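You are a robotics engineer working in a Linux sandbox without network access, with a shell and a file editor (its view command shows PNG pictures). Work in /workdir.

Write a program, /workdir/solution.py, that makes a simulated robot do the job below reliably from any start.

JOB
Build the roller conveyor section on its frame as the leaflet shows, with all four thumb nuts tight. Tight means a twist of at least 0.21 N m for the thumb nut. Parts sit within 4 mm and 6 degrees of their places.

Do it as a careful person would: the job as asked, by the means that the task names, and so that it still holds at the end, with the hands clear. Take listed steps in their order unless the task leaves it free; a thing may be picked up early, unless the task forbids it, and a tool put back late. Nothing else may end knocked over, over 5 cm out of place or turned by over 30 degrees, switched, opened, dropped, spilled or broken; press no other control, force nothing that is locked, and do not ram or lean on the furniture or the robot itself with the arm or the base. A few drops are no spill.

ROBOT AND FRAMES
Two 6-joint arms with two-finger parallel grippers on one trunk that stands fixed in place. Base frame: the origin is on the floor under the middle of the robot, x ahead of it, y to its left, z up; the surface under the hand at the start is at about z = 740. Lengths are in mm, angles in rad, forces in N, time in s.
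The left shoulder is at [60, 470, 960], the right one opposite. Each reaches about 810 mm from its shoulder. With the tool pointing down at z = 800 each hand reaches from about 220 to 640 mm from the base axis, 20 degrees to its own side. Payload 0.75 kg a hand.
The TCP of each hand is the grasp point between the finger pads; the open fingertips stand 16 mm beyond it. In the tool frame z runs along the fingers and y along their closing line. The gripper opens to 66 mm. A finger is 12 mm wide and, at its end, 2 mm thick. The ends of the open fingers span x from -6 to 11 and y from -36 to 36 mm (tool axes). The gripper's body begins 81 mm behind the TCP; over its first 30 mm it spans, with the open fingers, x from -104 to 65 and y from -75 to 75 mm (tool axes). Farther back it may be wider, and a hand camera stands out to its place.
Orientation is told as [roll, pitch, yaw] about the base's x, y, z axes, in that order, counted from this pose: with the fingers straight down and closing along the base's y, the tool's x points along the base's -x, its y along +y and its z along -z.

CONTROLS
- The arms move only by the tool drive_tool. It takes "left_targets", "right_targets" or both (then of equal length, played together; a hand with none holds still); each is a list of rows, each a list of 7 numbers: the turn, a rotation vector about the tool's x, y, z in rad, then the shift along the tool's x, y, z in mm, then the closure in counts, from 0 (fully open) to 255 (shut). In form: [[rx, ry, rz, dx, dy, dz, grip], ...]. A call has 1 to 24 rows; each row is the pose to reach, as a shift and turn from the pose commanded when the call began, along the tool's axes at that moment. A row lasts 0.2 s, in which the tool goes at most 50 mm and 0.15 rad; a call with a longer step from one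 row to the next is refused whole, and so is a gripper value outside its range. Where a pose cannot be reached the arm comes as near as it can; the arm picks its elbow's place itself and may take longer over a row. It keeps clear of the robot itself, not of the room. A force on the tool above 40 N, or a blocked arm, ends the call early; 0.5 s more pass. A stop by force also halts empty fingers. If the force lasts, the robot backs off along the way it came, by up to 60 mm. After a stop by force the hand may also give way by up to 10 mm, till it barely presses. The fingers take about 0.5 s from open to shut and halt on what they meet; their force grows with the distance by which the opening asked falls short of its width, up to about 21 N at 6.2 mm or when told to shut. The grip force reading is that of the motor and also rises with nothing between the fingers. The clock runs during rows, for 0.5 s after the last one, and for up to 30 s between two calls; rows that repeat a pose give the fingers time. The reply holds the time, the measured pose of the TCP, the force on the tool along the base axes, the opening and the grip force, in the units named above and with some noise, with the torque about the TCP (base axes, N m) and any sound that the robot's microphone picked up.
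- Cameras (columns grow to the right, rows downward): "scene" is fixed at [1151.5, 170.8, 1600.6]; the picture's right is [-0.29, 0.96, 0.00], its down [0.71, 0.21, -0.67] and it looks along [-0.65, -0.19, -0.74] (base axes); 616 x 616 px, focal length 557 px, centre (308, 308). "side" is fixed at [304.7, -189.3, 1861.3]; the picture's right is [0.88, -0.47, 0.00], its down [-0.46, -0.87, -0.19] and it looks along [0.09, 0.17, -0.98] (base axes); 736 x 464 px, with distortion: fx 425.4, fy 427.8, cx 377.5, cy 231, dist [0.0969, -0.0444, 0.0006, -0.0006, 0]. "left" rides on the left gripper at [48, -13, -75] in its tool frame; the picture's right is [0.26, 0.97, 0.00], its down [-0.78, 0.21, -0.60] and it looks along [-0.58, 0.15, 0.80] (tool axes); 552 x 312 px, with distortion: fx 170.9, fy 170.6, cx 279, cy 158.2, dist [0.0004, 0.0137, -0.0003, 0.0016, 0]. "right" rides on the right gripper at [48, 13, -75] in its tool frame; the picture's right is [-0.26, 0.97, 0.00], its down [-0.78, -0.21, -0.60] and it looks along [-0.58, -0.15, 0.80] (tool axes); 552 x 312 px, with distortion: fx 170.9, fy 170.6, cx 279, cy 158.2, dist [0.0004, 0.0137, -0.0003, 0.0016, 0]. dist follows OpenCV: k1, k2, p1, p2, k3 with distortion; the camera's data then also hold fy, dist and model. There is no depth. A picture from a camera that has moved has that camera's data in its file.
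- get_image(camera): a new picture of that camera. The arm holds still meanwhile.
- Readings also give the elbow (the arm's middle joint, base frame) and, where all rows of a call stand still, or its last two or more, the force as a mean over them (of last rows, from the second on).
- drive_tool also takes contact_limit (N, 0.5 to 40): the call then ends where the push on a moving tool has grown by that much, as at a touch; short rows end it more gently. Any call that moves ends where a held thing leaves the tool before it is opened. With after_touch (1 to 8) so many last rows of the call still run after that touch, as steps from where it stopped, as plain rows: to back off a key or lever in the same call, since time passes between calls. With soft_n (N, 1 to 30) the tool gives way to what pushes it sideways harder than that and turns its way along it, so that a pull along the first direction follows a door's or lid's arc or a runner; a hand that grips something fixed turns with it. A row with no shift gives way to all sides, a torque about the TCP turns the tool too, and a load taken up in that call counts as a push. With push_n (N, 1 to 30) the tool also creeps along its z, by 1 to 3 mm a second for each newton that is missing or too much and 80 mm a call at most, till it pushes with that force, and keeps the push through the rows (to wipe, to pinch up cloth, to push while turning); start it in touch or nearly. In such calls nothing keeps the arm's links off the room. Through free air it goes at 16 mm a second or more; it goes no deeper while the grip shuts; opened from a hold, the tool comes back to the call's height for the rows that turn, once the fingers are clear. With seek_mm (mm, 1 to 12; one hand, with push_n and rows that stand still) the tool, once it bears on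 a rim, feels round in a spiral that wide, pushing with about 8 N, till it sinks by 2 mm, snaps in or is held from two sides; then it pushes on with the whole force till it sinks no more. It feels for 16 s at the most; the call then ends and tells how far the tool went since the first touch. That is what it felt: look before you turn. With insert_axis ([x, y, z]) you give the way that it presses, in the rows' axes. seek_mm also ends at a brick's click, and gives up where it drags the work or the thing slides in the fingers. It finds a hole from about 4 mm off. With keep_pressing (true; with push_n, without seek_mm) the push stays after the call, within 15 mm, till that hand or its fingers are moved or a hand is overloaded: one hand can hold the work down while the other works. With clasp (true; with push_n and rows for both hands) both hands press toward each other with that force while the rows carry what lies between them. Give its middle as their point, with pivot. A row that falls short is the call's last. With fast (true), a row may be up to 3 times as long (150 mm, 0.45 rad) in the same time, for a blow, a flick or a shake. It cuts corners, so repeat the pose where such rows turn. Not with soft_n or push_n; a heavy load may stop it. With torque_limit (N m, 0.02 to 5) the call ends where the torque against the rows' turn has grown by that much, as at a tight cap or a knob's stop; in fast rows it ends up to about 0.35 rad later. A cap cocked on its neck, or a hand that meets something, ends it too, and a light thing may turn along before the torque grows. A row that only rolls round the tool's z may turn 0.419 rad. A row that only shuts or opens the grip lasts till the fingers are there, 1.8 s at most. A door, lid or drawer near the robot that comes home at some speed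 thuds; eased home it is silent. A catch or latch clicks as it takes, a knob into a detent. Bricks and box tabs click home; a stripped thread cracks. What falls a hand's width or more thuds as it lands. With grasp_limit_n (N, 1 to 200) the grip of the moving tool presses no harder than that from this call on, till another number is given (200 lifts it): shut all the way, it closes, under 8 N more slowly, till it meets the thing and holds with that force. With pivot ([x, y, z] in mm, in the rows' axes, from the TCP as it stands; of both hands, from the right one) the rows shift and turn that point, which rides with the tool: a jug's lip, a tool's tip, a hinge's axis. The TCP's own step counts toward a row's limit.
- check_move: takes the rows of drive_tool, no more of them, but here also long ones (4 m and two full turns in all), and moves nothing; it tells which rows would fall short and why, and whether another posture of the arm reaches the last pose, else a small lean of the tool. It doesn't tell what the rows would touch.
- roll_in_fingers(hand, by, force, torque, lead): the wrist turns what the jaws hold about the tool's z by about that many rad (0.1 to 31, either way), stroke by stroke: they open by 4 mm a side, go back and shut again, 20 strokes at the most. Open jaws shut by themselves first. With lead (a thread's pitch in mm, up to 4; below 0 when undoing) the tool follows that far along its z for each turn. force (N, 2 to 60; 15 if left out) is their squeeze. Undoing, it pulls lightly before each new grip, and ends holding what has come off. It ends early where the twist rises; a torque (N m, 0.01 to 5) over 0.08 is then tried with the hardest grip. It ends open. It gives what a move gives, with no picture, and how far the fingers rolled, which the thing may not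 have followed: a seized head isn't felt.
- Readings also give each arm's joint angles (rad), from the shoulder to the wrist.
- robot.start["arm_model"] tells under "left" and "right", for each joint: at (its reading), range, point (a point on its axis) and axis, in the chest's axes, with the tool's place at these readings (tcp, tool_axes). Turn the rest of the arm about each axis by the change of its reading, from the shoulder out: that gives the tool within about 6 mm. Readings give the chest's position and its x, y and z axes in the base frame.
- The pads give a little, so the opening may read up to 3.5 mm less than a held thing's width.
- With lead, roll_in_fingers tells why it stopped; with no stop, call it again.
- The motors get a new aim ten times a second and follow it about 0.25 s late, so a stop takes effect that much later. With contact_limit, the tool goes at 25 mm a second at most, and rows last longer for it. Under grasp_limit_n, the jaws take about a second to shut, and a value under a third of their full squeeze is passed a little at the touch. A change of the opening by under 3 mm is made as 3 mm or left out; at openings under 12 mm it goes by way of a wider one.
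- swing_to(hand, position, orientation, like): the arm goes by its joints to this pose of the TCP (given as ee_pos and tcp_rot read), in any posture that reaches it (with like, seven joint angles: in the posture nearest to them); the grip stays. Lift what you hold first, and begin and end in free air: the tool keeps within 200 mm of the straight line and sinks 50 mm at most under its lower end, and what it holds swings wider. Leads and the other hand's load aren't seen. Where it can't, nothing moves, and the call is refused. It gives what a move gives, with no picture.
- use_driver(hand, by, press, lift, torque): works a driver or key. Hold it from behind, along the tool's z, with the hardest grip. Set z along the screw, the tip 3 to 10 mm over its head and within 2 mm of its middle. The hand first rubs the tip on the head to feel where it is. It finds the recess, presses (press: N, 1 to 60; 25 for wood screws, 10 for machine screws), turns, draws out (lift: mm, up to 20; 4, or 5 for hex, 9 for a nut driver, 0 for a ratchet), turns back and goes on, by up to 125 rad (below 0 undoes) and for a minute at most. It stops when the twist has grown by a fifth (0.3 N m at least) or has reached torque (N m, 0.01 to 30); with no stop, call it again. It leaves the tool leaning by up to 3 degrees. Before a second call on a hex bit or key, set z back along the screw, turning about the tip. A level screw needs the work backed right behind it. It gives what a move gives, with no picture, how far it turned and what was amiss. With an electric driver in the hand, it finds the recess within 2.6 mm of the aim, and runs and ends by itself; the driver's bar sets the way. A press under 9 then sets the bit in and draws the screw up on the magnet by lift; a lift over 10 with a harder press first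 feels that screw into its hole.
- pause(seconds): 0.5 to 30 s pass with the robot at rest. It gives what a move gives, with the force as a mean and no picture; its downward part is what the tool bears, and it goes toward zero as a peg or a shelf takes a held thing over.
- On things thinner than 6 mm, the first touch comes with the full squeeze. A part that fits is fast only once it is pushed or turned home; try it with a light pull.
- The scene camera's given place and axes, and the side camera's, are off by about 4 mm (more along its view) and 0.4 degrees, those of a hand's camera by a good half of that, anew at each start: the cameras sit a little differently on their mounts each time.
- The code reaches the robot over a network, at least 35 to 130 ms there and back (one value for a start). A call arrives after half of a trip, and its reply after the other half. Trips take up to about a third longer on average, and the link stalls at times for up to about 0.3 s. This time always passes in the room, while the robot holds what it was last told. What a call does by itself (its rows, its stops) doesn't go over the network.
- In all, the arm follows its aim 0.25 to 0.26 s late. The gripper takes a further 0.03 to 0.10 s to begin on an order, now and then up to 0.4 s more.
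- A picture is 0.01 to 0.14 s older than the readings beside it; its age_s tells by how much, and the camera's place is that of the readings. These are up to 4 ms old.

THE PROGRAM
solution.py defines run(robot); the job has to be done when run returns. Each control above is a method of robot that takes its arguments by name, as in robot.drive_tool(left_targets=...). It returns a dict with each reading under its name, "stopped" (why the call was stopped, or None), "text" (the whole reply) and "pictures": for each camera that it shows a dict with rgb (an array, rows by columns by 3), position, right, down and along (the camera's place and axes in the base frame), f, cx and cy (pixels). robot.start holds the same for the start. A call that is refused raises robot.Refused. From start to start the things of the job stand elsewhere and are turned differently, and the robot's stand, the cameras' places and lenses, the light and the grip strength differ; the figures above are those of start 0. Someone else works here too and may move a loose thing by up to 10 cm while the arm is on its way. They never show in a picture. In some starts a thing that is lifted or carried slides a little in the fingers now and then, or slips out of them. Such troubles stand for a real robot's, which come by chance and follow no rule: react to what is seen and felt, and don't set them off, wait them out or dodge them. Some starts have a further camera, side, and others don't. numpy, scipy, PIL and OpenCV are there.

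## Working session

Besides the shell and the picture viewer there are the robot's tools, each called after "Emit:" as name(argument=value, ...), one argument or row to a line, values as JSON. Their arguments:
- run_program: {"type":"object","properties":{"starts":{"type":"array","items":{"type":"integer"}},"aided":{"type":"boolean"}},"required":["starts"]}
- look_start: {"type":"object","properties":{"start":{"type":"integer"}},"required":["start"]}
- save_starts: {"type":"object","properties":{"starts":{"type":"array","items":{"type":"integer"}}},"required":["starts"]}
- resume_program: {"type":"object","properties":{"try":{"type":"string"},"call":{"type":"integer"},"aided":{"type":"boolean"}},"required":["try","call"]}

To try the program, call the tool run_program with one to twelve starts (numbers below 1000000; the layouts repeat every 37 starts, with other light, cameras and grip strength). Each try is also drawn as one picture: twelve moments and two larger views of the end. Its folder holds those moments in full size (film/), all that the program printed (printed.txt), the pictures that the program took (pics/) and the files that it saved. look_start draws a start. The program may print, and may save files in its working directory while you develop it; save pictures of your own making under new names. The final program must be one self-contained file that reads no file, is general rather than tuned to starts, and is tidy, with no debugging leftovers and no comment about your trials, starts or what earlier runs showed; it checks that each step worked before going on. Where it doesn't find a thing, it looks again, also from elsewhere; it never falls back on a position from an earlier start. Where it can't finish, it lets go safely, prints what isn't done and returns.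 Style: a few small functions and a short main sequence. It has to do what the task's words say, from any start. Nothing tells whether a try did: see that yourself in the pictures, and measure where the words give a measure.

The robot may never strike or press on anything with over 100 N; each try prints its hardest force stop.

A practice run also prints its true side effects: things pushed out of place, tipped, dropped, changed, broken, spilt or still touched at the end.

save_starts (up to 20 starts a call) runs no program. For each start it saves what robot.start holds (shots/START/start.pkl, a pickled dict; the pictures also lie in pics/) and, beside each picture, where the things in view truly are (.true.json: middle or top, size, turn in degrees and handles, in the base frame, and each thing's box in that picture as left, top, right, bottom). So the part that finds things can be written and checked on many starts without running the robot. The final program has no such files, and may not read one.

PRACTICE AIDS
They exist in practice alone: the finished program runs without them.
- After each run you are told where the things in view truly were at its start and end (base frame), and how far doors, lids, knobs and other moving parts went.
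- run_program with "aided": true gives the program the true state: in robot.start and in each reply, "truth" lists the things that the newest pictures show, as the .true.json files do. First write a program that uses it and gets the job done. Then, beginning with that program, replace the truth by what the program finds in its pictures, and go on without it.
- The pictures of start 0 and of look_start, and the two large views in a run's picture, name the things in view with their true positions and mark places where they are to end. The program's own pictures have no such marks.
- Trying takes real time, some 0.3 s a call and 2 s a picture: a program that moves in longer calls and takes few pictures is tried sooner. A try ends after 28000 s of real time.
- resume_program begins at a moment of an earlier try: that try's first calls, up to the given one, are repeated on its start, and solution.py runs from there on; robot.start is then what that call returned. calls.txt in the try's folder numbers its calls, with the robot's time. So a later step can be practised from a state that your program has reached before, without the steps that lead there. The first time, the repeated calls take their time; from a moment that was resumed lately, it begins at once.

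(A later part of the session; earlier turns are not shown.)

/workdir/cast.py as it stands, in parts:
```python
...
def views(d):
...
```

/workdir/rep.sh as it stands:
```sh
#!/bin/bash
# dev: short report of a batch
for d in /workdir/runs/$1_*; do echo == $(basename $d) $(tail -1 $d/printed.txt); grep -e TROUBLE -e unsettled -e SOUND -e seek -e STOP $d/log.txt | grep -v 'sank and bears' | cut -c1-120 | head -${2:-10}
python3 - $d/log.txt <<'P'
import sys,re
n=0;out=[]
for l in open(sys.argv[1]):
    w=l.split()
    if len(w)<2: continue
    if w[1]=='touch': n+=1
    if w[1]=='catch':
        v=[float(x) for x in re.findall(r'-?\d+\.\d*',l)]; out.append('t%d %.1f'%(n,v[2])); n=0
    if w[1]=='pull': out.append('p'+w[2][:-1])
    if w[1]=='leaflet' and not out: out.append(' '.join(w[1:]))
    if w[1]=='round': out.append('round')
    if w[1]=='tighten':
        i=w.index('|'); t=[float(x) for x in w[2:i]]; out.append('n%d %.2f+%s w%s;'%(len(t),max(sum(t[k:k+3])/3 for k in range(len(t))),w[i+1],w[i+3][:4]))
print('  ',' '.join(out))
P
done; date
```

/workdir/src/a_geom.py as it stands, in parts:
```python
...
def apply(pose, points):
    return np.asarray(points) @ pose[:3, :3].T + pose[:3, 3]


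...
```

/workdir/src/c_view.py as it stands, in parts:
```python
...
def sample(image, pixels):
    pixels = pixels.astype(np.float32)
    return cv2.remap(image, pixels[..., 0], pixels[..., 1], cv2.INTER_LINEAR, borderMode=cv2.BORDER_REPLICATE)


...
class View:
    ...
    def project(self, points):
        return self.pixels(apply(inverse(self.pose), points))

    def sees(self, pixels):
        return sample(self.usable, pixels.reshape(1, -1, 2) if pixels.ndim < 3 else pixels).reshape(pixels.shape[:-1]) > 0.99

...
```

Emit:
run_program(
  starts=[1144,2146,3147,4148,5149,6150,7151,8152,9153,10154,11155,12156],
)

```text
start 1144: the program ran to its end; ended at 1536 s after 921 calls; force stops 0; side effects: none; picture: runs/066_start1144/film.png
truly, at the start (base frame, mm): steel roller middle [343.0, 295.0, 761.0], turned 0.0 degrees; steel roller middle [451.0, 295.0, 761.0], turned 180.0 degrees; steel roller middle [499.0, 295.0, 761.0], turned 0.0 degrees; brake roller middle [395.0, 295.0, 761.0], turned 0.0 degrees; steel roller middle [603.0, 295.0, 761.0], turned 0.0 degrees; brake roller middle [551.0, 295.0, 761.0], turned 0.0 degrees; end stop middle [520.0, -365.0, 789.0], turned -90.0 degrees; guide bar middle [487.0, -228.0, 748.0], turned 0.0 degrees; guide bar middle [504.0, -307.0, 748.0], turned -8.0 degrees; thumb nut middle [342.0, -58.0, 748.0], turned 9.0 degrees; thumb nut middle [335.0, -111.0, 748.0], turned -178.0 degrees; thumb nut middle [357.0, 56.0, 748.0], turned 47.0 degrees; thumb nut middle [642.0, -94.0, 748.0], turned -94.0 degrees; conveyor frame middle [500.0, 0.0, 777.0], turned -90.0 degrees
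truly, at the end (base frame, mm): steel roller middle [500.0, 34.0, 780.0], turned 90.0 degrees; steel roller middle [500.0, 85.0, 780.0], turned -90.0 degrees; steel roller middle [500.0, -65.0, 780.0], turned -90.0 degrees; brake roller middle [498.0, -114.0, 780.0], turned -90.0 degrees; steel roller middle [500.0, 134.0, 780.0], turned 90.0 degrees; brake roller middle [498.0, -15.0, 780.0], turned 90.0 degrees; end stop middle [500.0, -151.0, 791.0], turned -90.0 degrees; guide bar middle [411.0, 0.0, 796.0], turned -90.0 degrees; guide bar middle [588.0, 0.0, 796.0], turned -90.0 degrees; thumb nut middle [588.0, 110.0, 812.0], turned 108.0 degrees; thumb nut middle [589.0, -110.0, 812.0], turned 9.0 degrees; thumb nut middle [410.0, 110.0, 812.0], turned 136.0 degrees; thumb nut middle [411.0, -110.0, 812.0], turned 129.0 degrees
Setback: the thumb nut has been moved
calls 921 cpu 60

start 2146: the program ran to its end; ended at 1520 s after 904 calls; force stops 0; side effects: none; picture: runs/066_start2146/film.png
truly, at the start (base frame, mm): steel roller middle [343.0, 345.0, 761.0], turned 0.0 degrees; steel roller middle [451.0, 345.0, 761.0], turned 180.0 degrees; steel roller middle [499.0, 345.0, 761.0], turned 0.0 degrees; brake roller middle [395.0, 345.0, 761.0], turned 0.0 degrees; steel roller middle [603.0, 345.0, 761.0], turned 0.0 degrees; brake roller middle [551.0, 345.0, 761.0], turned 0.0 degrees; end stop middle [520.0, -315.0, 789.0], turned -90.0 degrees; guide bar middle [720.0, -232.0, 748.0], turned 3.0 degrees; guide bar middle [557.0, -414.0, 748.0], turned -177.0 degrees; thumb nut middle [339.0, 141.0, 748.0], turned 167.0 degrees; thumb nut middle [344.0, -85.0, 748.0], turned 42.0 degrees; thumb nut middle [286.0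, 61.0, 748.0], turned 13.0 degrees; thumb nut middle [344.0, 204.0, 748.0], turned -88.0 degrees; conveyor frame middle [500.0, 50.0, 777.0], turned -90.0 degrees
truly, at the end (base frame, mm): steel roller middle [499.0, 85.0, 780.0], turned 90.0 degrees; steel roller middle [500.0, 135.0, 780.0], turned -90.0 degrees; steel roller middle [499.0, -15.0, 780.0], turned 90.0 degrees; brake roller middle [498.0, -66.0, 780.0], turned 90.0 degrees; steel roller middle [500.0, 185.0, 780.0], turned 90.0 degrees; brake roller middle [499.0, 34.0, 780.0], turned 90.0 degrees; end stop middle [498.0, -102.0, 791.0], turned -90.0 degrees; guide bar middle [589.0, 51.0, 796.0], turned 90.0 degrees; guide bar middle [410.0, 51.0, 796.0], turned 90.0 degrees; thumb nut middle [589.0, 160.0, 812.0], turned -50.0 degrees; thumb nut middle [410.0, -59.0, 812.0], turned -172.0 degrees; thumb nut middle [588.0, -60.0, 812.0], turned -129.0 degrees; thumb nut middle [411.0, 161.0, 812.0], turned 36.0 degrees
Setback: the thumb nut has been moved
calls 904 cpu 70

start 3147: the program ran to its end; ended at 1505 s after 910 calls; force stops 0; side effects: none; picture: runs/066_start3147/film.png
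truly, at the start (base frame, mm): steel roller middle [393.0, 245.0, 761.0], turned 0.0 degrees; steel roller middle [501.0, 245.0, 761.0], turned 180.0 degrees; steel roller middle [549.0, 245.0, 761.0], turned 0.0 degrees; brake roller middle [445.0, 245.0, 761.0], turned 0.0 degrees; steel roller middle [653.0, 245.0, 761.0], turned 0.0 degrees; brake roller middle [601.0, 245.0, 761.0], turned 0.0 degrees; end stop middle [570.0, -415.0, 789.0], turned -90.0 degrees; guide bar middle [544.0, -286.0, 748.0], turned -1.0 degrees; guide bar middle [544.0, -354.0, 748.0], turned -177.0 degrees; thumb nut middle [333.0, 242.0, 748.0], turned 37.0 degrees; thumb nut middle [383.0, -22.0, 748.0], turned -139.0 degrees; thumb nut middle [403.0, -176.0, 748.0], turned -146.0 degrees; thumb nut middle [340.0, -199.0, 748.0], turned -173.0 degrees; conveyor frame middle [550.0, -50.0, 777.0], turned -90.0 degrees
truly, at the end (base frame, mm): steel roller middle [550.0, -14.0, 780.0], turned 90.0 degrees; steel roller middle [549.0, 37.0, 780.0], turned -90.0 degrees; steel roller middle [550.0, -113.0, 780.0], turned -90.0 degrees; brake roller middle [549.0, -164.0, 780.0], turned 90.0 degrees; steel roller middle [548.0, 86.0, 780.0], turned -90.0 degrees; brake roller middle [547.0, -63.0, 780.0], turned -90.0 degrees; end stop middle [550.0, -200.0, 791.0], turned -90.0 degrees; guide bar middle [460.0, -48.0, 796.0], turned -90.0 degrees; guide bar middle [637.0, -48.0, 796.0], turned 90.0 degrees; thumb nut middle [459.0, 61.0, 812.0], turned 156.0 degrees; thumb nut middle [637.0, 62.0, 812.0], turned 67.0 degrees; thumb nut middle [638.0, -158.0, 812.0], turned -21.0 degrees; thumb nut middle [460.0, -159.0, 812.0], turned -33.0 degrees
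calls 910 cpu 55

start 4148: the program ran to its end; ended at 1667 s after 1026 calls; force stops 0; side effects: none; picture: runs/066_start4148/film.png
truly, at the start (base frame, mm): steel roller middle [443.0, 245.0, 761.0], turned 0.0 degrees; steel roller middle [551.0, 245.0, 761.0], turned 180.0 degrees; steel roller middle [599.0, 245.0, 761.0], turned 0.0 degrees; brake roller middle [495.0, 245.0, 761.0], turned 0.0 degrees; steel roller middle [703.0, 245.0, 761.0], turned 0.0 degrees; brake roller middle [651.0, 245.0, 761.0], turned 0.0 degrees; end stop middle [620.0, -415.0, 789.0], turned -90.0 degrees; guide bar middle [590.0, -257.0, 748.0], turned 1.0 degrees; guide bar middle [638.0, -369.0, 748.0], turned -3.0 degrees; thumb nut middle [429.0, -57.0, 748.0], turned 66.0 degrees; thumb nut middle [412.0, 32.0, 748.0], turned 92.0 degrees; thumb nut middle [394.0, 102.0, 748.0], turned 81.0 degrees; thumb nut middle [407.0, -186.0, 748.0], turned -11.0 degrees; conveyor frame middle [600.0, -50.0, 777.0], turned -90.0 degrees
truly, at the end (base frame, mm): steel roller middle [600.0, -14.0, 780.0], turned -90.0 degrees; steel roller middle [600.0, 35.0, 780.0], turned -90.0 degrees; steel roller middle [599.0, -115.0, 780.0], turned -90.0 degrees; brake roller middle [600.0, -64.0, 780.0], turned -90.0 degrees; steel roller middle [597.0, 85.0, 780.0], turned -90.0 degrees; brake roller middle [600.0, -164.0, 780.0], turned -90.0 degrees; end stop middle [600.0, -201.0, 791.0], turned -90.0 degrees; guide bar middle [511.0, -49.0, 796.0], turned -90.0 degrees; guide bar middle [687.0, -49.0, 796.0], turned 90.0 degrees; thumb nut middle [688.0, -159.0, 812.0], turned -172.0 degrees; thumb nut middle [688.0, 61.0, 812.0], turned -119.0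 degrees; thumb nut middle [510.0, 61.0, 812.0], turned -147.0 degrees; thumb nut middle [510.0, -159.0, 812.0], turned 128.0 degrees
Setback: the thumb nut has been moved
calls 1026 cpu 79

start 5149: the program ran to its end; ended at 1489 s after 866 calls; force stops 0; side effects: none; picture: runs/066_start5149/film.png
truly, at the start (base frame, mm): steel roller middle [343.0, 295.0, 761.0], turned 0.0 degrees; steel roller middle [451.0, 295.0, 761.0], turned 180.0 degrees; steel roller middle [499.0, 295.0, 761.0], turned 0.0 degrees; brake roller middle [395.0, 295.0, 761.0], turned 0.0 degrees; steel roller middle [603.0, 295.0, 761.0], turned 0.0 degrees; brake roller middle [551.0, 295.0, 761.0], turned 0.0 degrees; end stop middle [520.0, -365.0, 789.0], turned -90.0 degrees; guide bar middle [460.0, -220.0, 748.0], turned -4.0 degrees; guide bar middle [440.0, -310.0, 748.0], turned 1.0 degrees; thumb nut middle [340.0, -98.0, 748.0], turned 71.0 degrees; thumb nut middle [283.0, 26.0, 748.0], turned -17.0 degrees; thumb nut middle [326.0, -153.0, 748.0], turned 73.0 degrees; thumb nut middle [348.0, -38.0, 748.0], turned -17.0 degrees; conveyor frame middle [500.0, 0.0, 777.0], turned -90.0 degrees
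truly, at the end (base frame, mm): steel roller middle [499.0, 33.0, 780.0], turned 90.0 degrees; steel roller middle [498.0, 84.0, 780.0], turned -91.0 degrees; steel roller middle [496.0, -66.0, 780.0], turned -91.0 degrees; brake roller middle [496.0, -116.0, 780.0], turned -91.0 degrees; steel roller middle [499.0, 133.0, 780.0], turned 90.0 degrees; brake roller middle [497.0, -16.0, 780.0], turned 90.0 degrees; end stop middle [495.0, -153.0, 791.0], turned -91.0 degrees; guide bar middle [408.0, -1.0, 796.0], turned -90.0 degrees; guide bar middle [587.0, -1.0, 796.0], turned -90.0 degrees; thumb nut middle [586.0, -112.0, 812.0], turned -167.0 degrees; thumb nut middle [409.0, 109.0, 812.0], turned 121.0 degrees; thumb nut middle [408.0, -111.0, 812.0], turned -106.0 degrees; thumb nut middle [587.0, 108.0, 812.0], turned 95.0 degrees
calls 866 cpu 51

start 6150: the program ran to its end; ended at 1520 s after 893 calls; force stops 0; side effects: none; picture: runs/066_start6150/film.png
truly, at the start (base frame, mm): steel roller middle [393.0, 245.0, 761.0], turned 0.0 degrees; steel roller middle [501.0, 245.0, 761.0], turned 180.0 degrees; steel roller middle [549.0, 245.0, 761.0], turned 0.0 degrees; brake roller middle [445.0, 245.0, 761.0], turned 0.0 degrees; steel roller middle [653.0, 245.0, 761.0], turned 0.0 degrees; brake roller middle [601.0, 245.0, 761.0], turned 0.0 degrees; end stop middle [570.0, -415.0, 789.0], turned -90.0 degrees; guide bar middle [487.0, -273.0, 748.0], turned 5.0 degrees; guide bar middle [535.0, -342.0, 748.0], turned 2.0 degrees; thumb nut middle [388.0, -6.0, 748.0], turned -80.0 degrees; thumb nut middle [407.0, 123.0, 748.0], turned 178.0 degrees; thumb nut middle [371.0, -73.0, 748.0], turned -31.0 degrees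; thumb nut middle [333.0, 36.0, 748.0], turned -26.0 degrees; conveyor frame middle [550.0, -50.0, 777.0], turned -90.0 degrees
truly, at the end (base frame, mm): steel roller middle [550.0, -16.0, 780.0], turned 90.0 degrees; steel roller middle [549.0, 35.0, 780.0], turned -90.0 degrees; steel roller middle [549.0, -115.0, 780.0], turned -90.0 degrees; brake roller middle [550.0, -166.0, 780.0], turned 90.0 degrees; steel roller middle [551.0, 84.0, 780.0], turned 90.0 degrees; brake roller middle [548.0, -66.0, 780.0], turned 90.0 degrees; end stop middle [550.0, -202.0, 791.0], turned -90.0 degrees; guide bar middle [461.0, -50.0, 796.0], turned -90.0 degrees; guide bar middle [639.0, -50.0, 796.0], turned -90.0 degrees; thumb nut middle [639.0, -160.0, 812.0], turned 41.0 degrees; thumb nut middle [461.0, 60.0, 812.0], turned -62.0 degrees; thumb nut middle [461.0, -160.0, 812.0], turned 102.0 degrees; thumb nut middle [639.0, 60.0, 812.0], turned 129.0 degrees
calls 893 cpu 58

start 7151: the program ran to its end; ended at 1589 s after 927 calls; force stops 0; side effects: none; picture: runs/066_start7151/film.png
truly, at the start (base frame, mm): steel roller middle [293.0, 395.0, 761.0], turned 0.0 degrees; steel roller middle [401.0, 395.0, 761.0], turned 180.0 degrees; steel roller middle [449.0, 395.0, 761.0], turned 0.0 degrees; brake roller middle [345.0, 395.0, 761.0], turned 0.0 degrees; steel roller middle [553.0, 395.0, 761.0], turned 0.0 degrees; brake roller middle [501.0, 395.0, 761.0], turned 0.0 degrees; end stop middle [470.0, -265.0, 789.0], turned -90.0 degrees; guide bar middle [483.0, -393.0, 748.0], turned -154.0 degrees; guide bar middle [429.0, -184.0, 748.0], turned -4.0 degrees; thumb nut middle [594.0, 146.0, 748.0], turned -176.0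 degrees; thumb nut middle [296.0, 49.0, 748.0], turned 87.0 degrees; thumb nut middle [301.0, 175.0, 748.0], turned 5.0 degrees; thumb nut middle [341.0, -121.0, 748.0], turned -74.0 degrees; conveyor frame middle [450.0, 100.0, 777.0], turned -90.0 degrees
truly, at the end (base frame, mm): steel roller middle [451.0, 234.0, 780.0], turned 90.0 degrees; steel roller middle [450.0, 134.0, 780.0], turned -90.0 degrees; steel roller middle [446.0, 34.0, 780.0], turned 90.0 degrees; brake roller middle [449.0, 84.0, 780.0], turned 90.0 degrees; steel roller middle [450.0, 184.0, 780.0], turned 90.0 degrees; brake roller middle [448.0, -15.0, 780.0], turned -91.0 degrees; end stop middle [446.0, -53.0, 791.0], turned -91.0 degrees; guide bar middle [538.0, 99.0, 796.0], turned 89.0 degrees; guide bar middle [360.0, 101.0, 796.0], turned -90.0 degrees; thumb nut middle [538.0, 209.0, 812.0], turned -124.0 degrees; thumb nut middle [537.0, -11.0, 812.0], turned -171.0 degrees; thumb nut middle [360.0, 210.0, 812.0], turned 110.0 degrees; thumb nut middle [359.0, -10.0, 812.0], turned 83.0 degrees
calls 927 cpu 53

start 8152: the program ran to its end; ended at 1524 s after 877 calls; force stops 0; side effects: none; picture: runs/066_start8152/film.png
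truly, at the start (base frame, mm): steel roller middle [343.0, 345.0, 761.0], turned 0.0 degrees; steel roller middle [451.0, 345.0, 761.0], turned 180.0 degrees; steel roller middle [499.0, 345.0, 761.0], turned 0.0 degrees; brake roller middle [395.0, 345.0, 761.0], turned 0.0 degrees; steel roller middle [603.0, 345.0, 761.0], turned 0.0 degrees; brake roller middle [551.0, 345.0, 761.0], turned 0.0 degrees; end stop middle [520.0, -315.0, 789.0], turned -90.0 degrees; guide bar middle [421.0, -179.0, 748.0], turned 10.0 degrees; guide bar middle [477.0, -274.0, 748.0], turned 179.0 degrees; thumb nut middle [361.0, 95.0, 748.0], turned 112.0 degrees; thumb nut middle [298.0, 107.0, 748.0], turned -121.0 degrees; thumb nut middle [343.0, 28.0, 748.0], turned -88.0 degrees; thumb nut middle [417.0, -334.0, 748.0], turned 72.0 degrees; conveyor frame middle [500.0, 50.0, 777.0], turned -90.0 degrees; conveyor leaflet middle [746.0, -65.0, 873.0], turned -89.0 degrees
truly, at the end (base frame, mm): steel roller middle [498.0, 84.0, 780.0], turned 90.0 degrees; steel roller middle [500.0, 134.0, 780.0], turned -90.0 degrees; steel roller middle [497.0, -16.0, 780.0], turned 90.0 degrees; brake roller middle [496.0, -66.0, 780.0], turned 90.0 degrees; steel roller middle [499.0, 184.0, 780.0], turned 90.0 degrees; brake roller middle [498.0, 34.0, 780.0], turned 90.0 degrees; end stop middle [496.0, -103.0, 791.0], turned -91.0 degrees; guide bar middle [409.0, 49.0, 796.0], turned -90.0 degrees; guide bar middle [587.0, 49.0, 796.0], turned 90.0 degrees; thumb nut middle [587.0, 159.0, 812.0], turned -132.0 degrees; thumb nut middle [409.0, 160.0, 812.0], turned 23.0 degrees; thumb nut middle [586.0, -61.0, 812.0], turned 29.0 degrees; thumb nut middle [408.0, -60.0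, 812.0], turned -95.0 degrees
Setback: the thumb nut has been moved
calls 877 cpu 57

start 9153: the program ran to its end; ended at 1725 s after 1061 calls; force stops 0; side effects: none; picture: runs/066_start9153/film.png
truly, at the start (base frame, mm): steel roller middle [393.0, 295.0, 761.0], turned 0.0 degrees; steel roller middle [501.0, 295.0, 761.0], turned 180.0 degrees; steel roller middle [549.0, 295.0, 761.0], turned 0.0 degrees; brake roller middle [445.0, 295.0, 761.0], turned 0.0 degrees; steel roller middle [653.0, 295.0, 761.0], turned 0.0 degrees; brake roller middle [601.0, 295.0, 761.0], turned 0.0 degrees; end stop middle [570.0, -365.0, 789.0], turned -90.0 degrees; guide bar middle [606.0, -225.0, 748.0], turned 1.0 degrees; guide bar middle [579.0, -292.0, 748.0], turned -177.0 degrees; thumb nut middle [405.0, -36.0, 748.0], turned 78.0 degrees; thumb nut middle [339.0, 268.0, 748.0], turned -82.0 degrees; thumb nut middle [384.0, 154.0, 748.0], turned 126.0 degrees; thumb nut middle [386.0, 28.0, 748.0], turned -170.0 degrees; conveyor frame middle [550.0, 0.0, 777.0], turned -90.0 degrees
truly, at the end (base frame, mm): steel roller middle [548.0, 35.0, 780.0], turned 90.0 degrees; steel roller middle [550.0, 85.0, 780.0], turned -90.0 degrees; steel roller middle [549.0, -65.0, 780.0], turned -90.0 degrees; brake roller middle [548.0, -116.0, 780.0], turned 90.0 degrees; steel roller middle [550.0, 134.0, 780.0], turned 90.0 degrees; brake roller middle [548.0, -15.0, 780.0], turned 90.0 degrees; end stop middle [549.0, -152.0, 791.0], turned -90.0 degrees; guide bar middle [461.0, 1.0, 796.0], turned -90.0 degrees; guide bar middle [638.0, 1.0, 796.0], turned 90.0 degrees; thumb nut middle [460.0, -110.0, 812.0], turned -140.0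 degrees; thumb nut middle [460.0, 110.0, 812.0], turned 35.0 degrees; thumb nut middle [638.0, 110.0, 812.0], turned -97.0 degrees; thumb nut middle [638.0, -110.0, 812.0], turned 7.0 degrees
Setback: the thumb nut has been moved
calls 1061 cpu 67

start 10154: the program ran to its end; ended at 1668 s after 991 calls; force stops 0; side effects: none; picture: runs/066_start10154/film.png
truly, at the start (base frame, mm): steel roller middle [443.0, 395.0, 761.0], turned 0.0 degrees; steel roller middle [551.0, 395.0, 761.0], turned 180.0 degrees; steel roller middle [599.0, 395.0, 761.0], turned 0.0 degrees; brake roller middle [495.0, 395.0, 761.0], turned 0.0 degrees; steel roller middle [703.0, 395.0, 761.0], turned 0.0 degrees; brake roller middle [651.0, 395.0, 761.0], turned 0.0 degrees; end stop middle [620.0, -265.0, 789.0], turned -90.0 degrees; guide bar middle [544.0, -149.0, 748.0], turned 6.0 degrees; guide bar middle [579.0, -332.0, 748.0], turned -176.0 degrees; thumb nut middle [441.0, 174.0, 748.0], turned -88.0 degrees; thumb nut middle [410.0, 33.0, 748.0], turned 15.0 degrees; thumb nut middle [374.0, 273.0, 748.0], turned 35.0 degrees; thumb nut middle [423.0, -54.0, 748.0], turned -39.0 degrees; conveyor frame middle [600.0, 100.0, 777.0], turned -90.0 degrees
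truly, at the end (base frame, mm): steel roller middle [598.0, 135.0, 780.0], turned 90.0 degrees; steel roller middle [600.0, 185.0, 780.0], turned -90.0 degrees; steel roller middle [597.0, 35.0, 780.0], turned 90.0 degrees; brake roller middle [597.0, -15.0, 780.0], turned 90.0 degrees; steel roller middle [600.0, 235.0, 780.0], turned -90.0 degrees; brake roller middle [598.0, 85.0, 780.0], turned -90.0 degrees; end stop middle [598.0, -52.0, 791.0], turned -91.0 degrees; guide bar middle [510.0, 101.0, 796.0], turned 90.0 degrees; guide bar middle [687.0, 100.0, 796.0], turned 90.0 degrees; thumb nut middle [687.0, 210.0, 812.0], turned 71.0 degrees; thumb nut middle [687.0, -10.0, 812.0], turned 157.0 degrees; thumb nut middle [509.0, 211.0, 812.0], turned 148.0 degrees; thumb nut middle [509.0, -9.0, 812.0], turned 82.0 degrees
Setback: the thumb nut has been moved
Setback: the thumb nut has slid too far in the fingers
calls 991 cpu 64

start 11155: the program ran to its end; ended at 1483 s after 913 calls; force stops 0; side effects: none; picture: runs/066_start11155/film.png
truly, at the start (base frame, mm): steel roller middle [393.0, 295.0, 761.0], turned 0.0 degrees; steel roller middle [501.0, 295.0, 761.0], turned 180.0 degrees; steel roller middle [549.0, 295.0, 761.0], turned 0.0 degrees; brake roller middle [445.0, 295.0, 761.0], turned 0.0 degrees; steel roller middle [653.0, 295.0, 761.0], turned 0.0 degrees; brake roller middle [601.0, 295.0, 761.0], turned 0.0 degrees; end stop middle [570.0, -365.0, 789.0], turned -90.0 degrees; guide bar middle [651.0, -229.0, 748.0], turned 171.0 degrees; guide bar middle [531.0, -470.0, 748.0], turned 23.0 degrees; thumb nut middle [377.0, 99.0, 748.0], turned -151.0 degrees; thumb nut middle [372.0, -24.0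, 748.0], turned 149.0 degrees; thumb nut middle [356.0, 155.0, 748.0], turned 94.0 degrees; thumb nut middle [384.0, -129.0, 748.0], turned 51.0 degrees; conveyor frame middle [550.0, 0.0, 777.0], turned -90.0 degrees
truly, at the end (base frame, mm): steel roller middle [551.0, 33.0, 780.0], turned 90.0 degrees; steel roller middle [550.0, 83.0, 780.0], turned -90.0 degrees; steel roller middle [550.0, -67.0, 780.0], turned 90.0 degrees; brake roller middle [549.0, -117.0, 780.0], turned 90.0 degrees; steel roller middle [550.0, 134.0, 780.0], turned -90.0 degrees; brake roller middle [549.0, -17.0, 780.0], turned 90.0 degrees; end stop middle [548.0, -153.0, 791.0], turned -90.0 degrees; guide bar middle [460.0, 0.0, 796.0], turned -90.0 degrees; guide bar middle [638.0, -2.0, 796.0], turned -90.0 degrees; thumb nut middle [639.0, 109.0, 812.0], turned -21.0 degrees; thumb nut middle [639.0, -111.0, 812.0], turned -100.0 degrees; thumb nut middle [461.0, 109.0, 812.0], turned -145.0 degrees; thumb nut middle [461.0, -111.0, 812.0], turned -153.0 degrees
calls 913 cpu 54

start 12156: the program ran to its end; ended at 1496 s after 864 calls; force stops 0; side effects: none; picture: runs/066_start12156/film.png
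truly, at the start (base frame, mm): steel roller middle [393.0, 295.0, 761.0], turned 0.0 degrees; steel roller middle [501.0, 295.0, 761.0], turned 180.0 degrees; steel roller middle [549.0, 295.0, 761.0], turned 0.0 degrees; brake roller middle [445.0, 295.0, 761.0], turned 0.0 degrees; steel roller middle [653.0, 295.0, 761.0], turned 0.0 degrees; brake roller middle [601.0, 295.0, 761.0], turned 0.0 degrees; end stop middle [570.0, -365.0, 789.0], turned -90.0 degrees; guide bar middle [549.0, -228.0, 748.0], turned -1.0 degrees; guide bar middle [562.0, -305.0, 748.0], turned 8.0 degrees; thumb nut middle [408.0, -81.0, 748.0], turned -5.0 degrees; thumb nut middle [398.0, -161.0, 748.0], turned -50.0 degrees; thumb nut middle [400.0, 3.0, 748.0], turned -19.0 degrees; thumb nut middle [364.0, 67.0, 748.0], turned -175.0 degrees; conveyor frame middle [550.0, 0.0, 777.0], turned -90.0 degrees
truly, at the end (base frame, mm): steel roller middle [549.0, 36.0, 780.0], turned 90.0 degrees; steel roller middle [549.0, 86.0, 780.0], turned -90.0 degrees; steel roller middle [549.0, -63.0, 780.0], turned -90.0 degrees; brake roller middle [548.0, -112.0, 780.0], turned -90.0 degrees; steel roller middle [548.0, 136.0, 780.0], turned 90.0 degrees; brake roller middle [548.0, -14.0, 780.0], turned 90.0 degrees; end stop middle [549.0, -150.0, 791.0], turned -90.0 degrees; guide bar middle [460.0, 2.0, 796.0], turned -90.0 degrees; guide bar middle [637.0, 3.0, 796.0], turned -90.0 degrees; thumb nut middle [638.0, -107.0, 812.0], turned 156.0 degrees; thumb nut middle [460.0, -108.0, 812.0], turned 87.0 degrees; thumb nut middle [637.0, 113.0, 812.0], turned 177.0 degrees; thumb nut middle [459.0, 112.0, 812.0], turned -52.0 degrees
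calls 864 cpu 57
```

```bash
cd /workdir && ./rep.sh 066 | cut -c1-230; ls; ls v | head -80
```

```text
== 066_start10154 calls 991 cpu 64
485 TROUBLE the thumb nut has been moved
813 TROUBLE the thumb nut has slid too far in the fingers
   leaflet [911.2 110. ] 20.24 350.00 p0.3 t4 7.0 p6.1 n14 0.36+0.02 w28.2; p0.8 t3 6.4 p6.3 n15 0.39+0.03 w28.2; p1.7 t3 6.6 p7.7 n15 0.34+-0.00 w28.2; p0.8 t5 6.3 p7.3 n21 0.34+0.03 w28.2;
== 066_start11155 calls 913 cpu 54
310 unsettled left [-0.1  0.1  0.1  1.2  1.1  2. ] [63.5 61.7 35.4 -0.2  1.2  1.2] 0.00
   leaflet [831. 51.5] 0.15 300.00 round p-1.8 t6 5.4 p7.1 n15 0.37+0.00 w28.2; p0.0 t3 6.3 p6.1 n19 0.32+0.06 w28.2; p-1.9 t3 6.3 p6.9 n12 0.36+0.06 w28.2; p-0.6 t4 6.7 p3.7 n14 0.34+0.03 w28.2;
== 066_start1144 calls 921 cpu 60
572 TROUBLE the thumb nut has been moved
   leaflet [789.9 41.8] -2.63 250.00 p-0.5 t3 6.1 p6.8 n13 0.39+0.01 w28.7; p-0.4 t3 6.5 p7.4 n14 0.36+0.00 w27.9; p-0.8 t3 6.5 p6.1 n13 0.39+0.02 w28.9; p0.3 t3 5.9 p6.8 n13 0.35+0.05 w28.1;
== 066_start12156 calls 864 cpu 57
   leaflet [868.8 -32. ] -13.50 310.00 p-1.0 t3 6.6 p6.3 n12 0.39+0.04 w28.1; p0.2 t3 6.4 p7.7 n13 0.37+0.01 w28.1; p0.5 t3 6.1 p5.4 n13 0.37+0.04 w28.1; p-0.4 t3 6.0 p7.8 n13 0.35+0.01 w28.1;
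== 066_start2146 calls 904 cpu 70
125 TROUBLE the thumb nut has been moved
   leaflet [795.3 138.4] 11.25 250.00 round p-0.7 t3 6.5 p6.0 n12 0.34+0.07 w28.1; p1.3 t3 6.2 p7.1 n14 0.41+0.01 w28.1; p0.0 t3 6.1 p7.6 n16 0.38+0.02 w28.1; p0.8 t3 6.4 p7.4 n13 0.38+0.04 w28.8;
== 066_start3147 calls 910 cpu 55
308 seek [-0.7  0.7 -0.7]
   leaflet [ 854.4 -134.3] -2.97 300.00 p-0.5 t3 6.2 p5.6 n12 0.30+0.02 w28.1; p-0.3 t3 6.4 p7.4 n12 0.33+0.03 w28.1; p0.9 t4 6.3 p7.5 n13 0.38+0.01 w28.1; p0.8 t3 6.0 p7.4 n11 0.36+0.02 w28.1;
== 066_start4148 calls 1026 cpu 79
125 TROUBLE the thumb nut has been moved
   leaflet [894.1 0. ] -11.58 350.00 p-0.6 t3 6.2 p7.5 n18 0.40+0.05 w28.0; p-1.6 t3 6.3 p7.2 n13 0.35+0.04 w28.0; p2.2 t3 6.2 p7.7 n12 0.35+0.03 w28.8; p-0.4 t3 6.2 p5.6 n14 0.37+0.03 w28.0;
== 066_start5149 calls 866 cpu 51
   leaflet [ 779.2 -111.4] 7.34 250.00 p-0.2 t3 6.3 p7.5 n13 0.36+0.04 w28.8; p0.0 t3 5.8 p8.1 n14 0.35+0.05 w27.9; p0.5 t3 6.4 p6.7 n15 0.35+0.02 w27.9; p-1.1 t3 6.4 p5.1 n20 0.31+0.03 w27.9;
== 066_start6150 calls 893 cpu 58
   leaflet [833. -28.2] -8.91 300.00 p-0.5 t3 6.7 p5.7 n11 0.32+0.04 w28.6; p-0.5 t3 6.4 p7.5 n13 0.35+0.04 w28.3; p-0.4 t3 6.0 p6.6 n13 0.34+0.08 w28.1; p0.2 t3 6.1 p6.5 n15 0.38+0.06 w28.1;
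== 066_start7151 calls 927 cpu 53
307 seek [2.2 1.9 3. ]
326 seek [2.8 1.6 2.9]
   leaflet [745.5 126.1] 4.50 200.00 p-0.5 t3 6.4 p6.2 n14 0.36+0.08 w28.2; p-0.3 t3 6.2 p6.9 n14 0.38+0.04 w28.1; p-0.1 t3 5.9 p7.6 n19 0.36+0.06 w28.1; p0.4 t3 6.5 p7.1 n12 0.36+0.02 w28.1;
== 066_start8152 calls 877 cpu 57
563 TROUBLE the thumb nut has been moved
   leaflet [747.8 -61.7] 2.69 250.00 p-1.0 t3 6.4 p6.8 n12 0.36+0.07 w28.1; p-0.9 t3 6.3 p7.4 n12 0.36+0.01 w28.8; p-1.4 t4 6.5 p7.6 n12 0.34+0.00 w28.6; p-1.7 t4 6.2 p4.7 n13 0.33+0.03 w28.1;
== 066_start9153 calls 1061 cpu 67
405 seek [-0.8 -1.3  7.3]
578 TROUBLE the thumb nut has been moved
   leaflet [846.8 46.6] 2.33 300.00 p-0.7 t3 6.3 p5.1 n19 0.38+0.06 w28.0; p-1.9 t3 6.2 p7.4 n13 0.33+0.02 w28.0; p-0.6 t3 6.3 p7.5 n12 0.37+0.03 w28.0; p0.0 t3 6.3 p5.5 n14 0.36+0.02 w28.0;
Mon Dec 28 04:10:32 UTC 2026
__pycache__
build.sh
cal1.pkl
cal1.py
cal2.py
cal3.pkl
cal3.py
cal4.py
cal5.pkl
cal5.py
cast.py
conv.py
crop.py
dev.py
dry.py
dt.py
dt2.pkl
dt2.py
dt3.py
ed.py
exp1.py
exp2.py
exp3.py
explore.py
fallback.py
ff.py
fing.py
fr.py
grav.py
hooks.py
kin.py
lay.py
leaf.py
lint.py
mont.py
ortho.py
pics
pulls.py
rel_a.py
rel_b.py
rel_c.py
release.py
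rep.sh
runs
sheet.py
shim.py
shots
solution.py
src
start0
stat1.py
t.py
tab.py
trk.py
v
a.png
b.png
bal.txt
f.png
fing_10_left.pkl
fing_10_right.pkl
fing_3_left.pkl
fing_3_right.pkl
fing_6_left.pkl
fing_6_right.pkl
fing_7_left.pkl
fing_7_right.pkl
g.png
lay.png
n162.png
n65.png
n88.png
p.png
raw.txt
raw2.txt
raw3.txt
scenes0.png
scenes1.png
scenes2.png
scenes3.png
```

```bash
cd /workdir && cat leaf.py | head -30; cat > leafall.py <<'E'
import sys; sys.path.insert(0,'/workdir')
from cast import *
out={}
for d in sorted(glob.glob('/workdir/runs/06[12456]_*'))+sorted(glob.glob('/workdir/runs/058_*')):
    n=int(d.split('start')[1])
    if n%37 in out: continue
    best=(0,None)
    for k,(cell,arm,v,f,p) in enumerate(views(d)):
        if k>26: break
        L=cell.leaflet.pose
        ys,zs=np.meshgrid(np.linspace(215,-215,310),np.linspace(270,0,220))
        P=apply(L,np.dstack([.58*zs,ys,zs])); px=v.project(P); ok=v.sees(px)
        area=abs(np.gradient(px[...,0],axis=1)*np.gradient(px[...,1],axis=0)-np.gradient(px[...,0],axis=0)*np.gradient(px[...,1],axis=1))
        sc=(np.minimum(area,1)**.5*ok).mean()
        if sc>best[0]: best=(sc,sample(v.rgb,px)*ok[...,None])
    im=best[1].clip(0,255).astype(np.uint8)[:,:,::-1].copy(); cv2.putText(im,str(n%37),(3,16),0,.6,(0,0,255),2); out[n%37]=im
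print(len(out),sorted(out))
ims=[out[k] for k in sorted(out)]; ims+=[ims[0]*0]*(-len(ims)%6)
cv2.imwrite('v/leaves.png',np.vstack([np.hstack(ims[i:i+6]) for i in range(0,len(ims),6)]))
E
python3 leafall.py
```

```text
import pickle,glob,re,numpy as np,cv2
from conv import *
np.set_printoptions(precision=0,suppress=True,linewidth=170)
def find(cell):
    poses = poses_around(cell.home @ at(190), steps(100, 10), steps(250, 10), steps(0.4, 0.04))
    under=grid([8,25,45],steps(200,20),[0]); around=np.vstack([grid([-10],steps(220,20),[0]),grid([0,15,30,45],[-222,222],[0])])
    def share(points):
        cells=(points@poses[:,:3,:3].transpose(0,2,1)+poses[:,None,:3,3]-cell.CHART[0])/10
        return sample(cell.bare.reshape(-1,141).astype(np.float32),cells[...,1::-1]).mean(1)
    s=share(around)-3*share(under); return poses[s.argmax()],s.max()
seen=set(); ims=[]
for d in sorted(glob.glob('runs/0[34]*'),reverse=True):
    st=int(d.split('start')[1]); fs=sorted(glob.glob(d+'/s*.pkl'),key=lambda f:int(re.findall(r's(\d+)\.pkl',f)[0]))
    if st%37 in seen or not fs or int(re.findall(r's(\d+)\.pkl',fs[0])[0])>120: continue
    try: cell,n=pickle.load(open(fs[0],'rb'))
    except Exception as e: continue
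    seen.add(st%37); P,s=find(cell); c=(P@at(96.5))[:2,3]
    print(st,c,'%.0f'%np.degrees(yaw_of(P)),'%.2f'%s,'rel',c-cell.home[:2,3],end=' || ')
    im=cv2.resize(cell.bare.reshape(-1,141).astype(np.uint8)*200,None,fx=2,fy=2,interpolation=0); im=cv2.cvtColor(im,cv2.COLOR_GRAY2BGR)
    q=(apply(P,[[90,-210,0],[0,-210,0],[0,210,0],[90,210,0]])-cell.CHART[0])/5+.5
    cv2.polylines(im,[q[:,1::-1].round().astype(np.int32)],False,(0,0,255)); cv2.putText(im,str(st),(2,14),0,.5,(0,255,0)); ims.append(im)
while len(ims)%4: ims.append(ims[0]*0)
cv2.imwrite('v/g.png',np.vstack([np.hstack(ims[i:i+4]) for i in range(0,len(ims),4)]))
37 [0, 1, 2, 3, 4, 5, 6, 7, 8, 9, 10, 11, 12, 13, 14, 15, 16, 17, 18, 19, 20, 21, 22, 23, 24, 25, 26, 27, 28, 29, 30, 31, 32, 33, 34, 35, 36]
```

View /workdir/v/leaves.png

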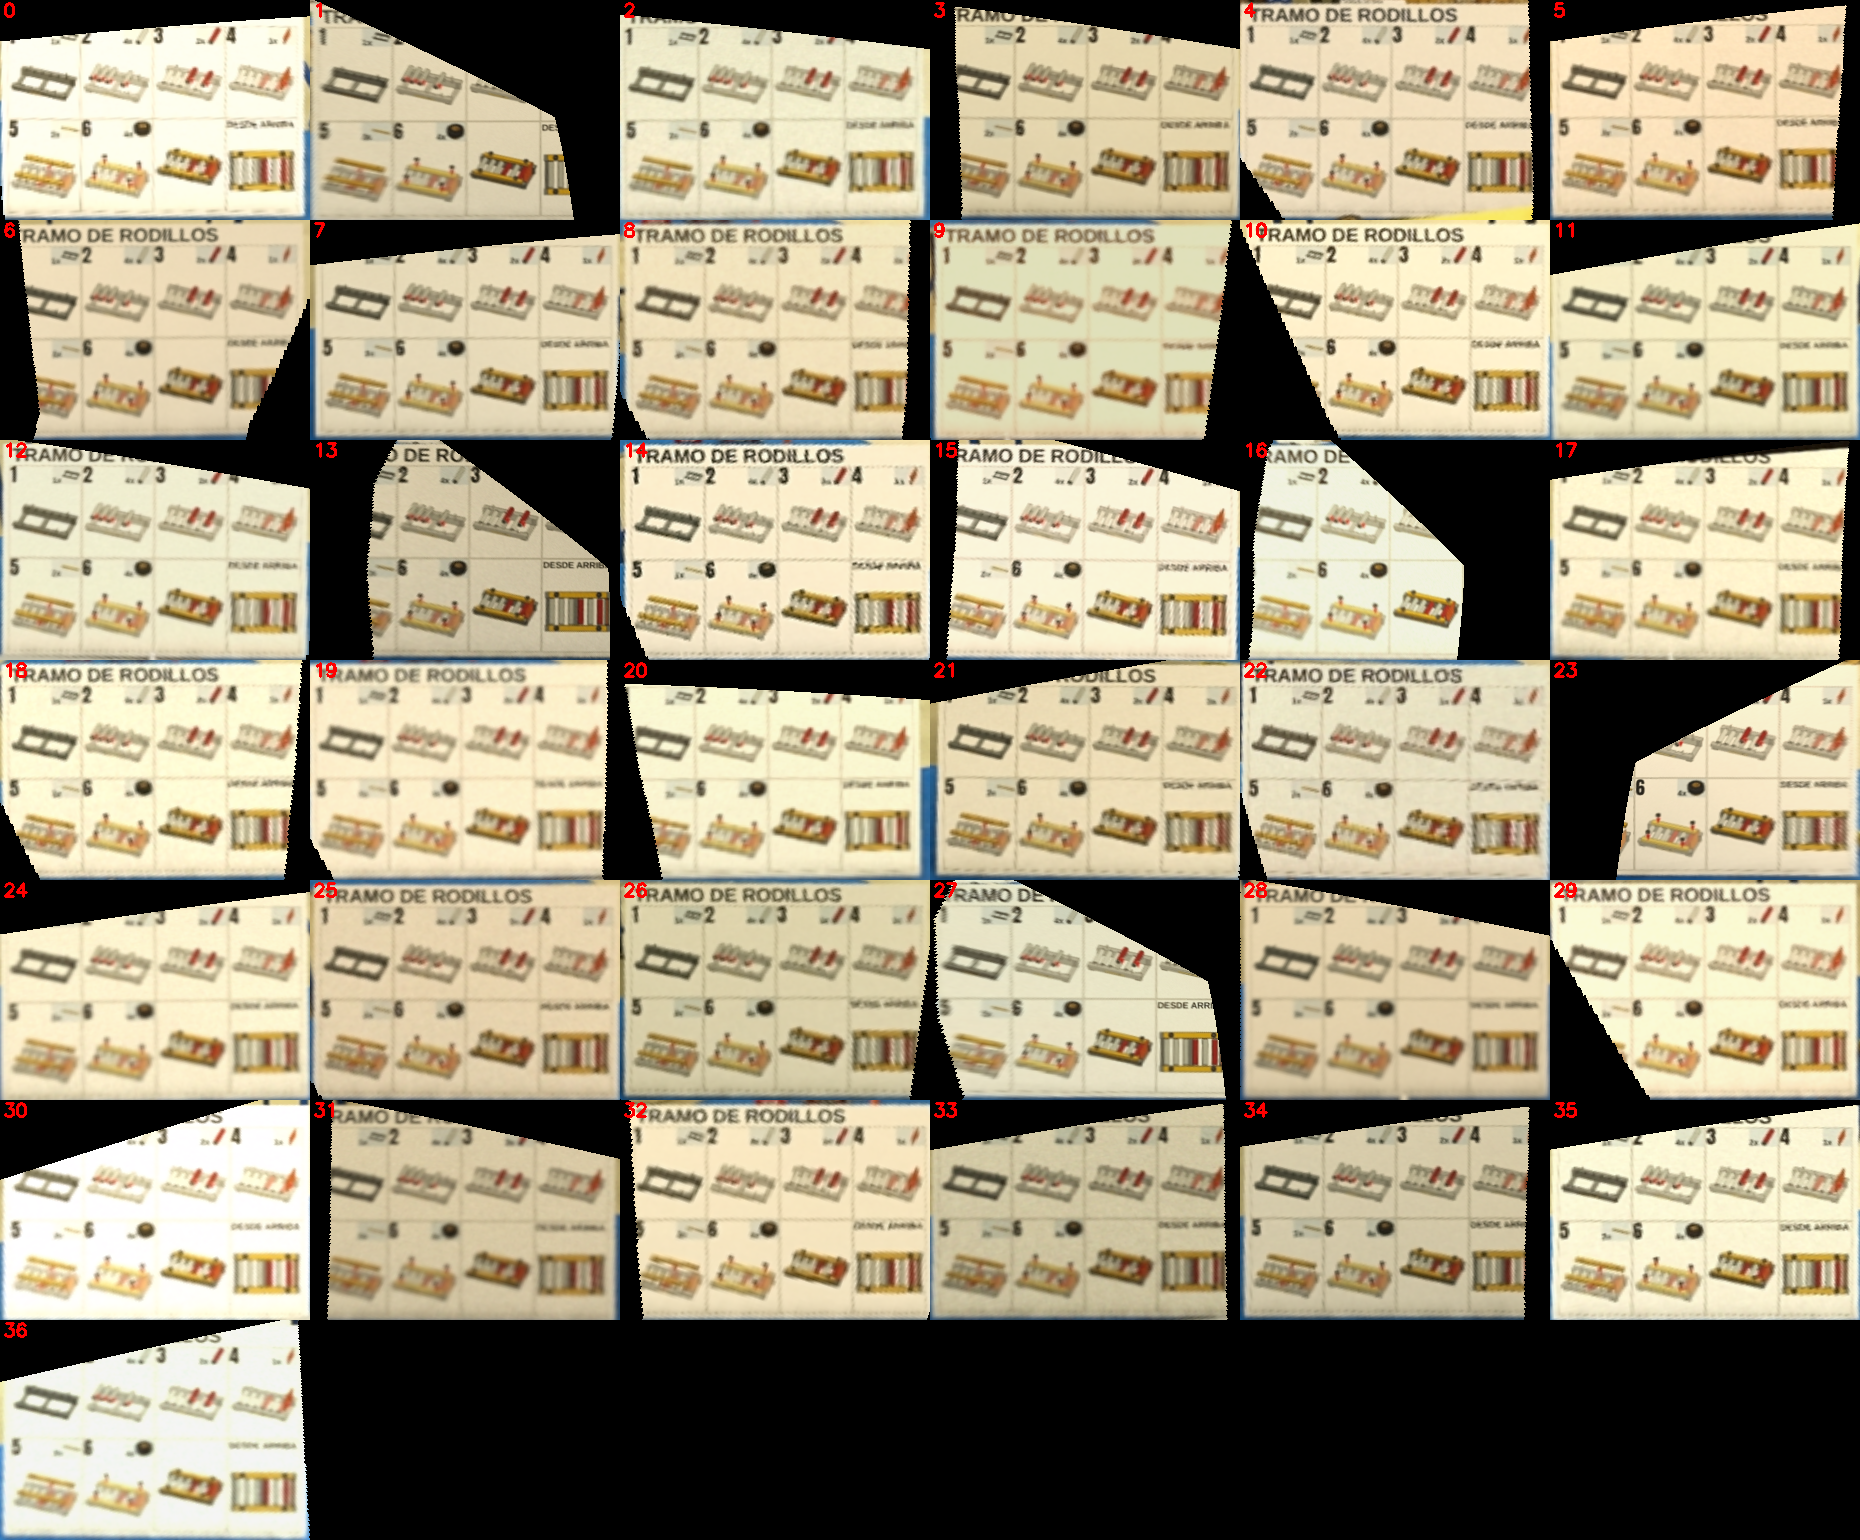

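```bash
cd /workdir && awk '$1>=280 && $1<=336' runs/066_start7151/log.txt | cut -c1-150; awk '$1>=303 && $1<=308 || $1>=322 && $1<=329' runs/066_start7151/forces.txt | cut -c1-130;  awk '$1>=310 && $1<=385' runs/061_start105/log.txt | cut -c1-150
```

```text
281 FIT brake roller [   0. -115.] left 2.2 7.00 [3.3 0.  6. ]
284 sight brake roller 0.79 [-0.  -0.  -0.1  0.3 -0.1 -0.1]
287 still brake roller 1.00 [-0.  -0.   0.   1.5  0.1  0.1]
298 slip? (0.70 55) (0.67 55) [-0.  -1.2 -0.3  0.1 -0.2  0.8] [ 0.   0.9  0.9 -0.8  0.6 -5.1]
298 held True (0.30 11) [-0.  -1.2 -0.   0.1  0.   1. ] [0.8 0.4 0.2 0.6 0.1 0.5]
303 line [-0.4 -0.2 30.6] 0.80
304 lower 15.00 [-0.6  1.2 13.6]
305 lower 5.00 [0.6 0.2 6.3]
306 lower -5.00 [0.5 0.2 3.5]
307 seek [2.2 1.9 3. ]
321 slip? (0.59 44) (0.59 46) [ 0.   0.7 -0.3  0.7 -0.1  0.3] [-0.   0.5  0.3 -1.9 -0.1 -4.5]
321 held True (0.31 12) [ 0.   0.7 -0.2  0.7  0.   0.3] [0.8 0.4 0.1 0.6 0.1 0.5]
322 line [ 0.   0.2 30.1] 0.87
323 lower 15.00 [-0.2  0.2 14.4]
324 lower 5.00 [-0.1  0.1  4.5]
325 lower -5.00 [0.  0.  3.2]
326 seek [2.8 1.6 2.9]
334 seated brake roller 0.84 [-0.   0.3 -0.1  1.   0.6  0.2] [383.2  93. ]
334 FIT brake roller [  0. -15.] left 1.1 0.00 [3.5 0.  6. ]
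303 drive l 2 p [390. -26. 815.] F [-1.  4. -4.] M [-0.1 -0.   0. ] w 28.9 q [ 1.02  0.98  0.8  -0.11  1.26  1.05]
304 drive l 7 p [389. -25. 798.] F [ 1. -2.  3.] M [0.2 0.2 0. ] w 28.9 q [ 1.02  1.    0.82 -0.12  1.23  1.05]
305 drive l 4 p [390. -26. 791.] F [-9. 14.  2.] M [0.2 0.2 0.1] w 28.9 q [ 1.02  1.02  0.82 -0.12  1.21  1.05]
306 drive l 5 p [390. -26. 788.] F [ 3. -3. 17.] M [0.3 0.3 0. ] w 29.1 q [ 1.02  1.02  0.82 -0.12  1.2   1.06]
307 drive l 2 p [392. -25. 788.] F [ 11. -20.  12.] M [ 0.2 -0.   0.1] w 28.9 q [ 1.02  0.97  0.92 -0.12  1.1   1.06]
308 drive l 8 p [387. -19. 809.] F [ 1. -2. -9.] M [-0.2 -0.1 -0.1] w 28.9 q [ 1.02  0.95  0.9  -0.11  1.19  1.05]
322 drive l 3 p [386. -23. 815.] F [ 2. -2.  1.] M [0.2 0.2 0. ] w 28.9 q [ 1.03  0.95  0.87 -0.13  1.22  1.05]
323 drive l 7 p [385. -23. 799.] F [ 1. -2.  2.] M [0.2 0.1 0. ] w 28.9 q [ 1.03  0.98  0.87 -0.13  1.19  1.05]
324 drive l 5 p [385. -23. 789.] F [-2.  2.  4.] M [ 0.2 -0.   0. ] w 28.9 q [ 1.03  0.99  0.88 -0.13  1.18  1.06]
325 drive l 5 p [386. -24. 788.] F [-8. 13. 13.] M [0.2 0.4 0. ] w 28.9 q [ 1.03  0.99  0.88 -0.13  1.17  1.06]
326 drive l 2 p [388. -22. 788.] F [ 6. -7. 12.] M [-0.  -0.1 -0. ] w 28.9 q [ 1.02  0.95  0.96 -0.14  1.08  1.07]
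327 drive l 2 p [388. -22. 788.] F [ 2. -1. -1.] M [-0.3 -0.  -0.2] w 28.9 q [ 1.03  0.95  0.96 -0.14  1.08  1.07]
328 drive l 3 p [386. -20. 787.] F [-4.  8.  0.] M [-0.2 -0.1 -0. ] w 41.8 q [ 1.03  0.95  0.96 -0.14  1.09  1.08]
329 drive l 6 p [377. -13. 819.] F [ 11. -16.  -4.] M [-0.2 -0.2 -0. ] w 41.8 q [ 1.03  0.88  0.98 -0.14  1.17  1.09]
314 seated brake roller 0.87 [ 0.   0.1  0.1  0.2 -0.6 -0.1] [385.6  89.6]
314 FIT brake roller [  0. -15.] left 1.0 0.00 [3.5 0.  6. ]
317 sight brake roller 0.85 [ 0.  -0.   0.6 -0.8  0.3 -0.3]
320 still brake roller 1.00 [-0.  -0.  -0.1  1.2  0.3  0.2]
330 slip? (0.51 37) (0.52 38) [ 0.  -1.4 -0.1  0.  -0.2 -0.5] [ 0.   1.5  0.5 -0.6  0.2 -5. ]
330 held False (0.31 13) [ 0.  -1.4 -0.2  0.1  0.5 -0.9] [0.8 0.5 0.1 0.6 0.1 0.6]
332 line [-0.1 -0.2 30.8] 1.27
333 lower 15.00 [-0.5  0.8 14.6]
334 lower 5.00 [-0.3  0.5  5.9]
335 lower -5.00 [-0.2  0.4  4. ]
336 seek [-2.   1.3  3.1]
348 slip? (0.59 44) (0.51 39) [-0.  -2.8 -0.  -1.3 -0.1 -0.3] [ 0.  -6.2  0.   0.7  0.1 -1. ]
348 held False (0.74 31) [ 0.  -3.6 -0.3 -1.  -0.   0.8] [0.8 0.3 0.1 0.5 0.1 0.4]
353 line [ 0.1  0.5 30.8] 1.22
354 lower 15.00 [-1.3  0.3 13.8]
355 lower 5.00 [-0.1 -0.   7.6]
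356 lower -5.00 [ 0.3 -0.2  4. ]
357 seek [-2.7  1.5  3.3]
369 slip? (0.63 45) (0.55 42) [ 0.  -1.7  0.2 -0.8  0.2 -1. ] [ 0.  -2.8 -0.   0.8 -0.1 -3.6]
369 held False (0.67 28) [ 0.  -2.  -0.4 -0.7 -0.1 -1.1] [0.8 0.4 0.1 0.6 0.1 0.4]
374 line [-0.1 -0.7 30.6] 1.19
375 lower 15.00 [-0.2  0.6 14.9]
376 lower 5.00 [-0.5  0.7  6.3]
377 lower -5.00 [-0.4  0.8  2.2]
384 seated brake roller 0.79 [ 0.   0.4 -0.6  0.9 -0.4  0.1] [385.9  89.3]
384 FIT end stop [   0. -152.] right 0.8 0.00 [ 3.5  0.  38. ]
```

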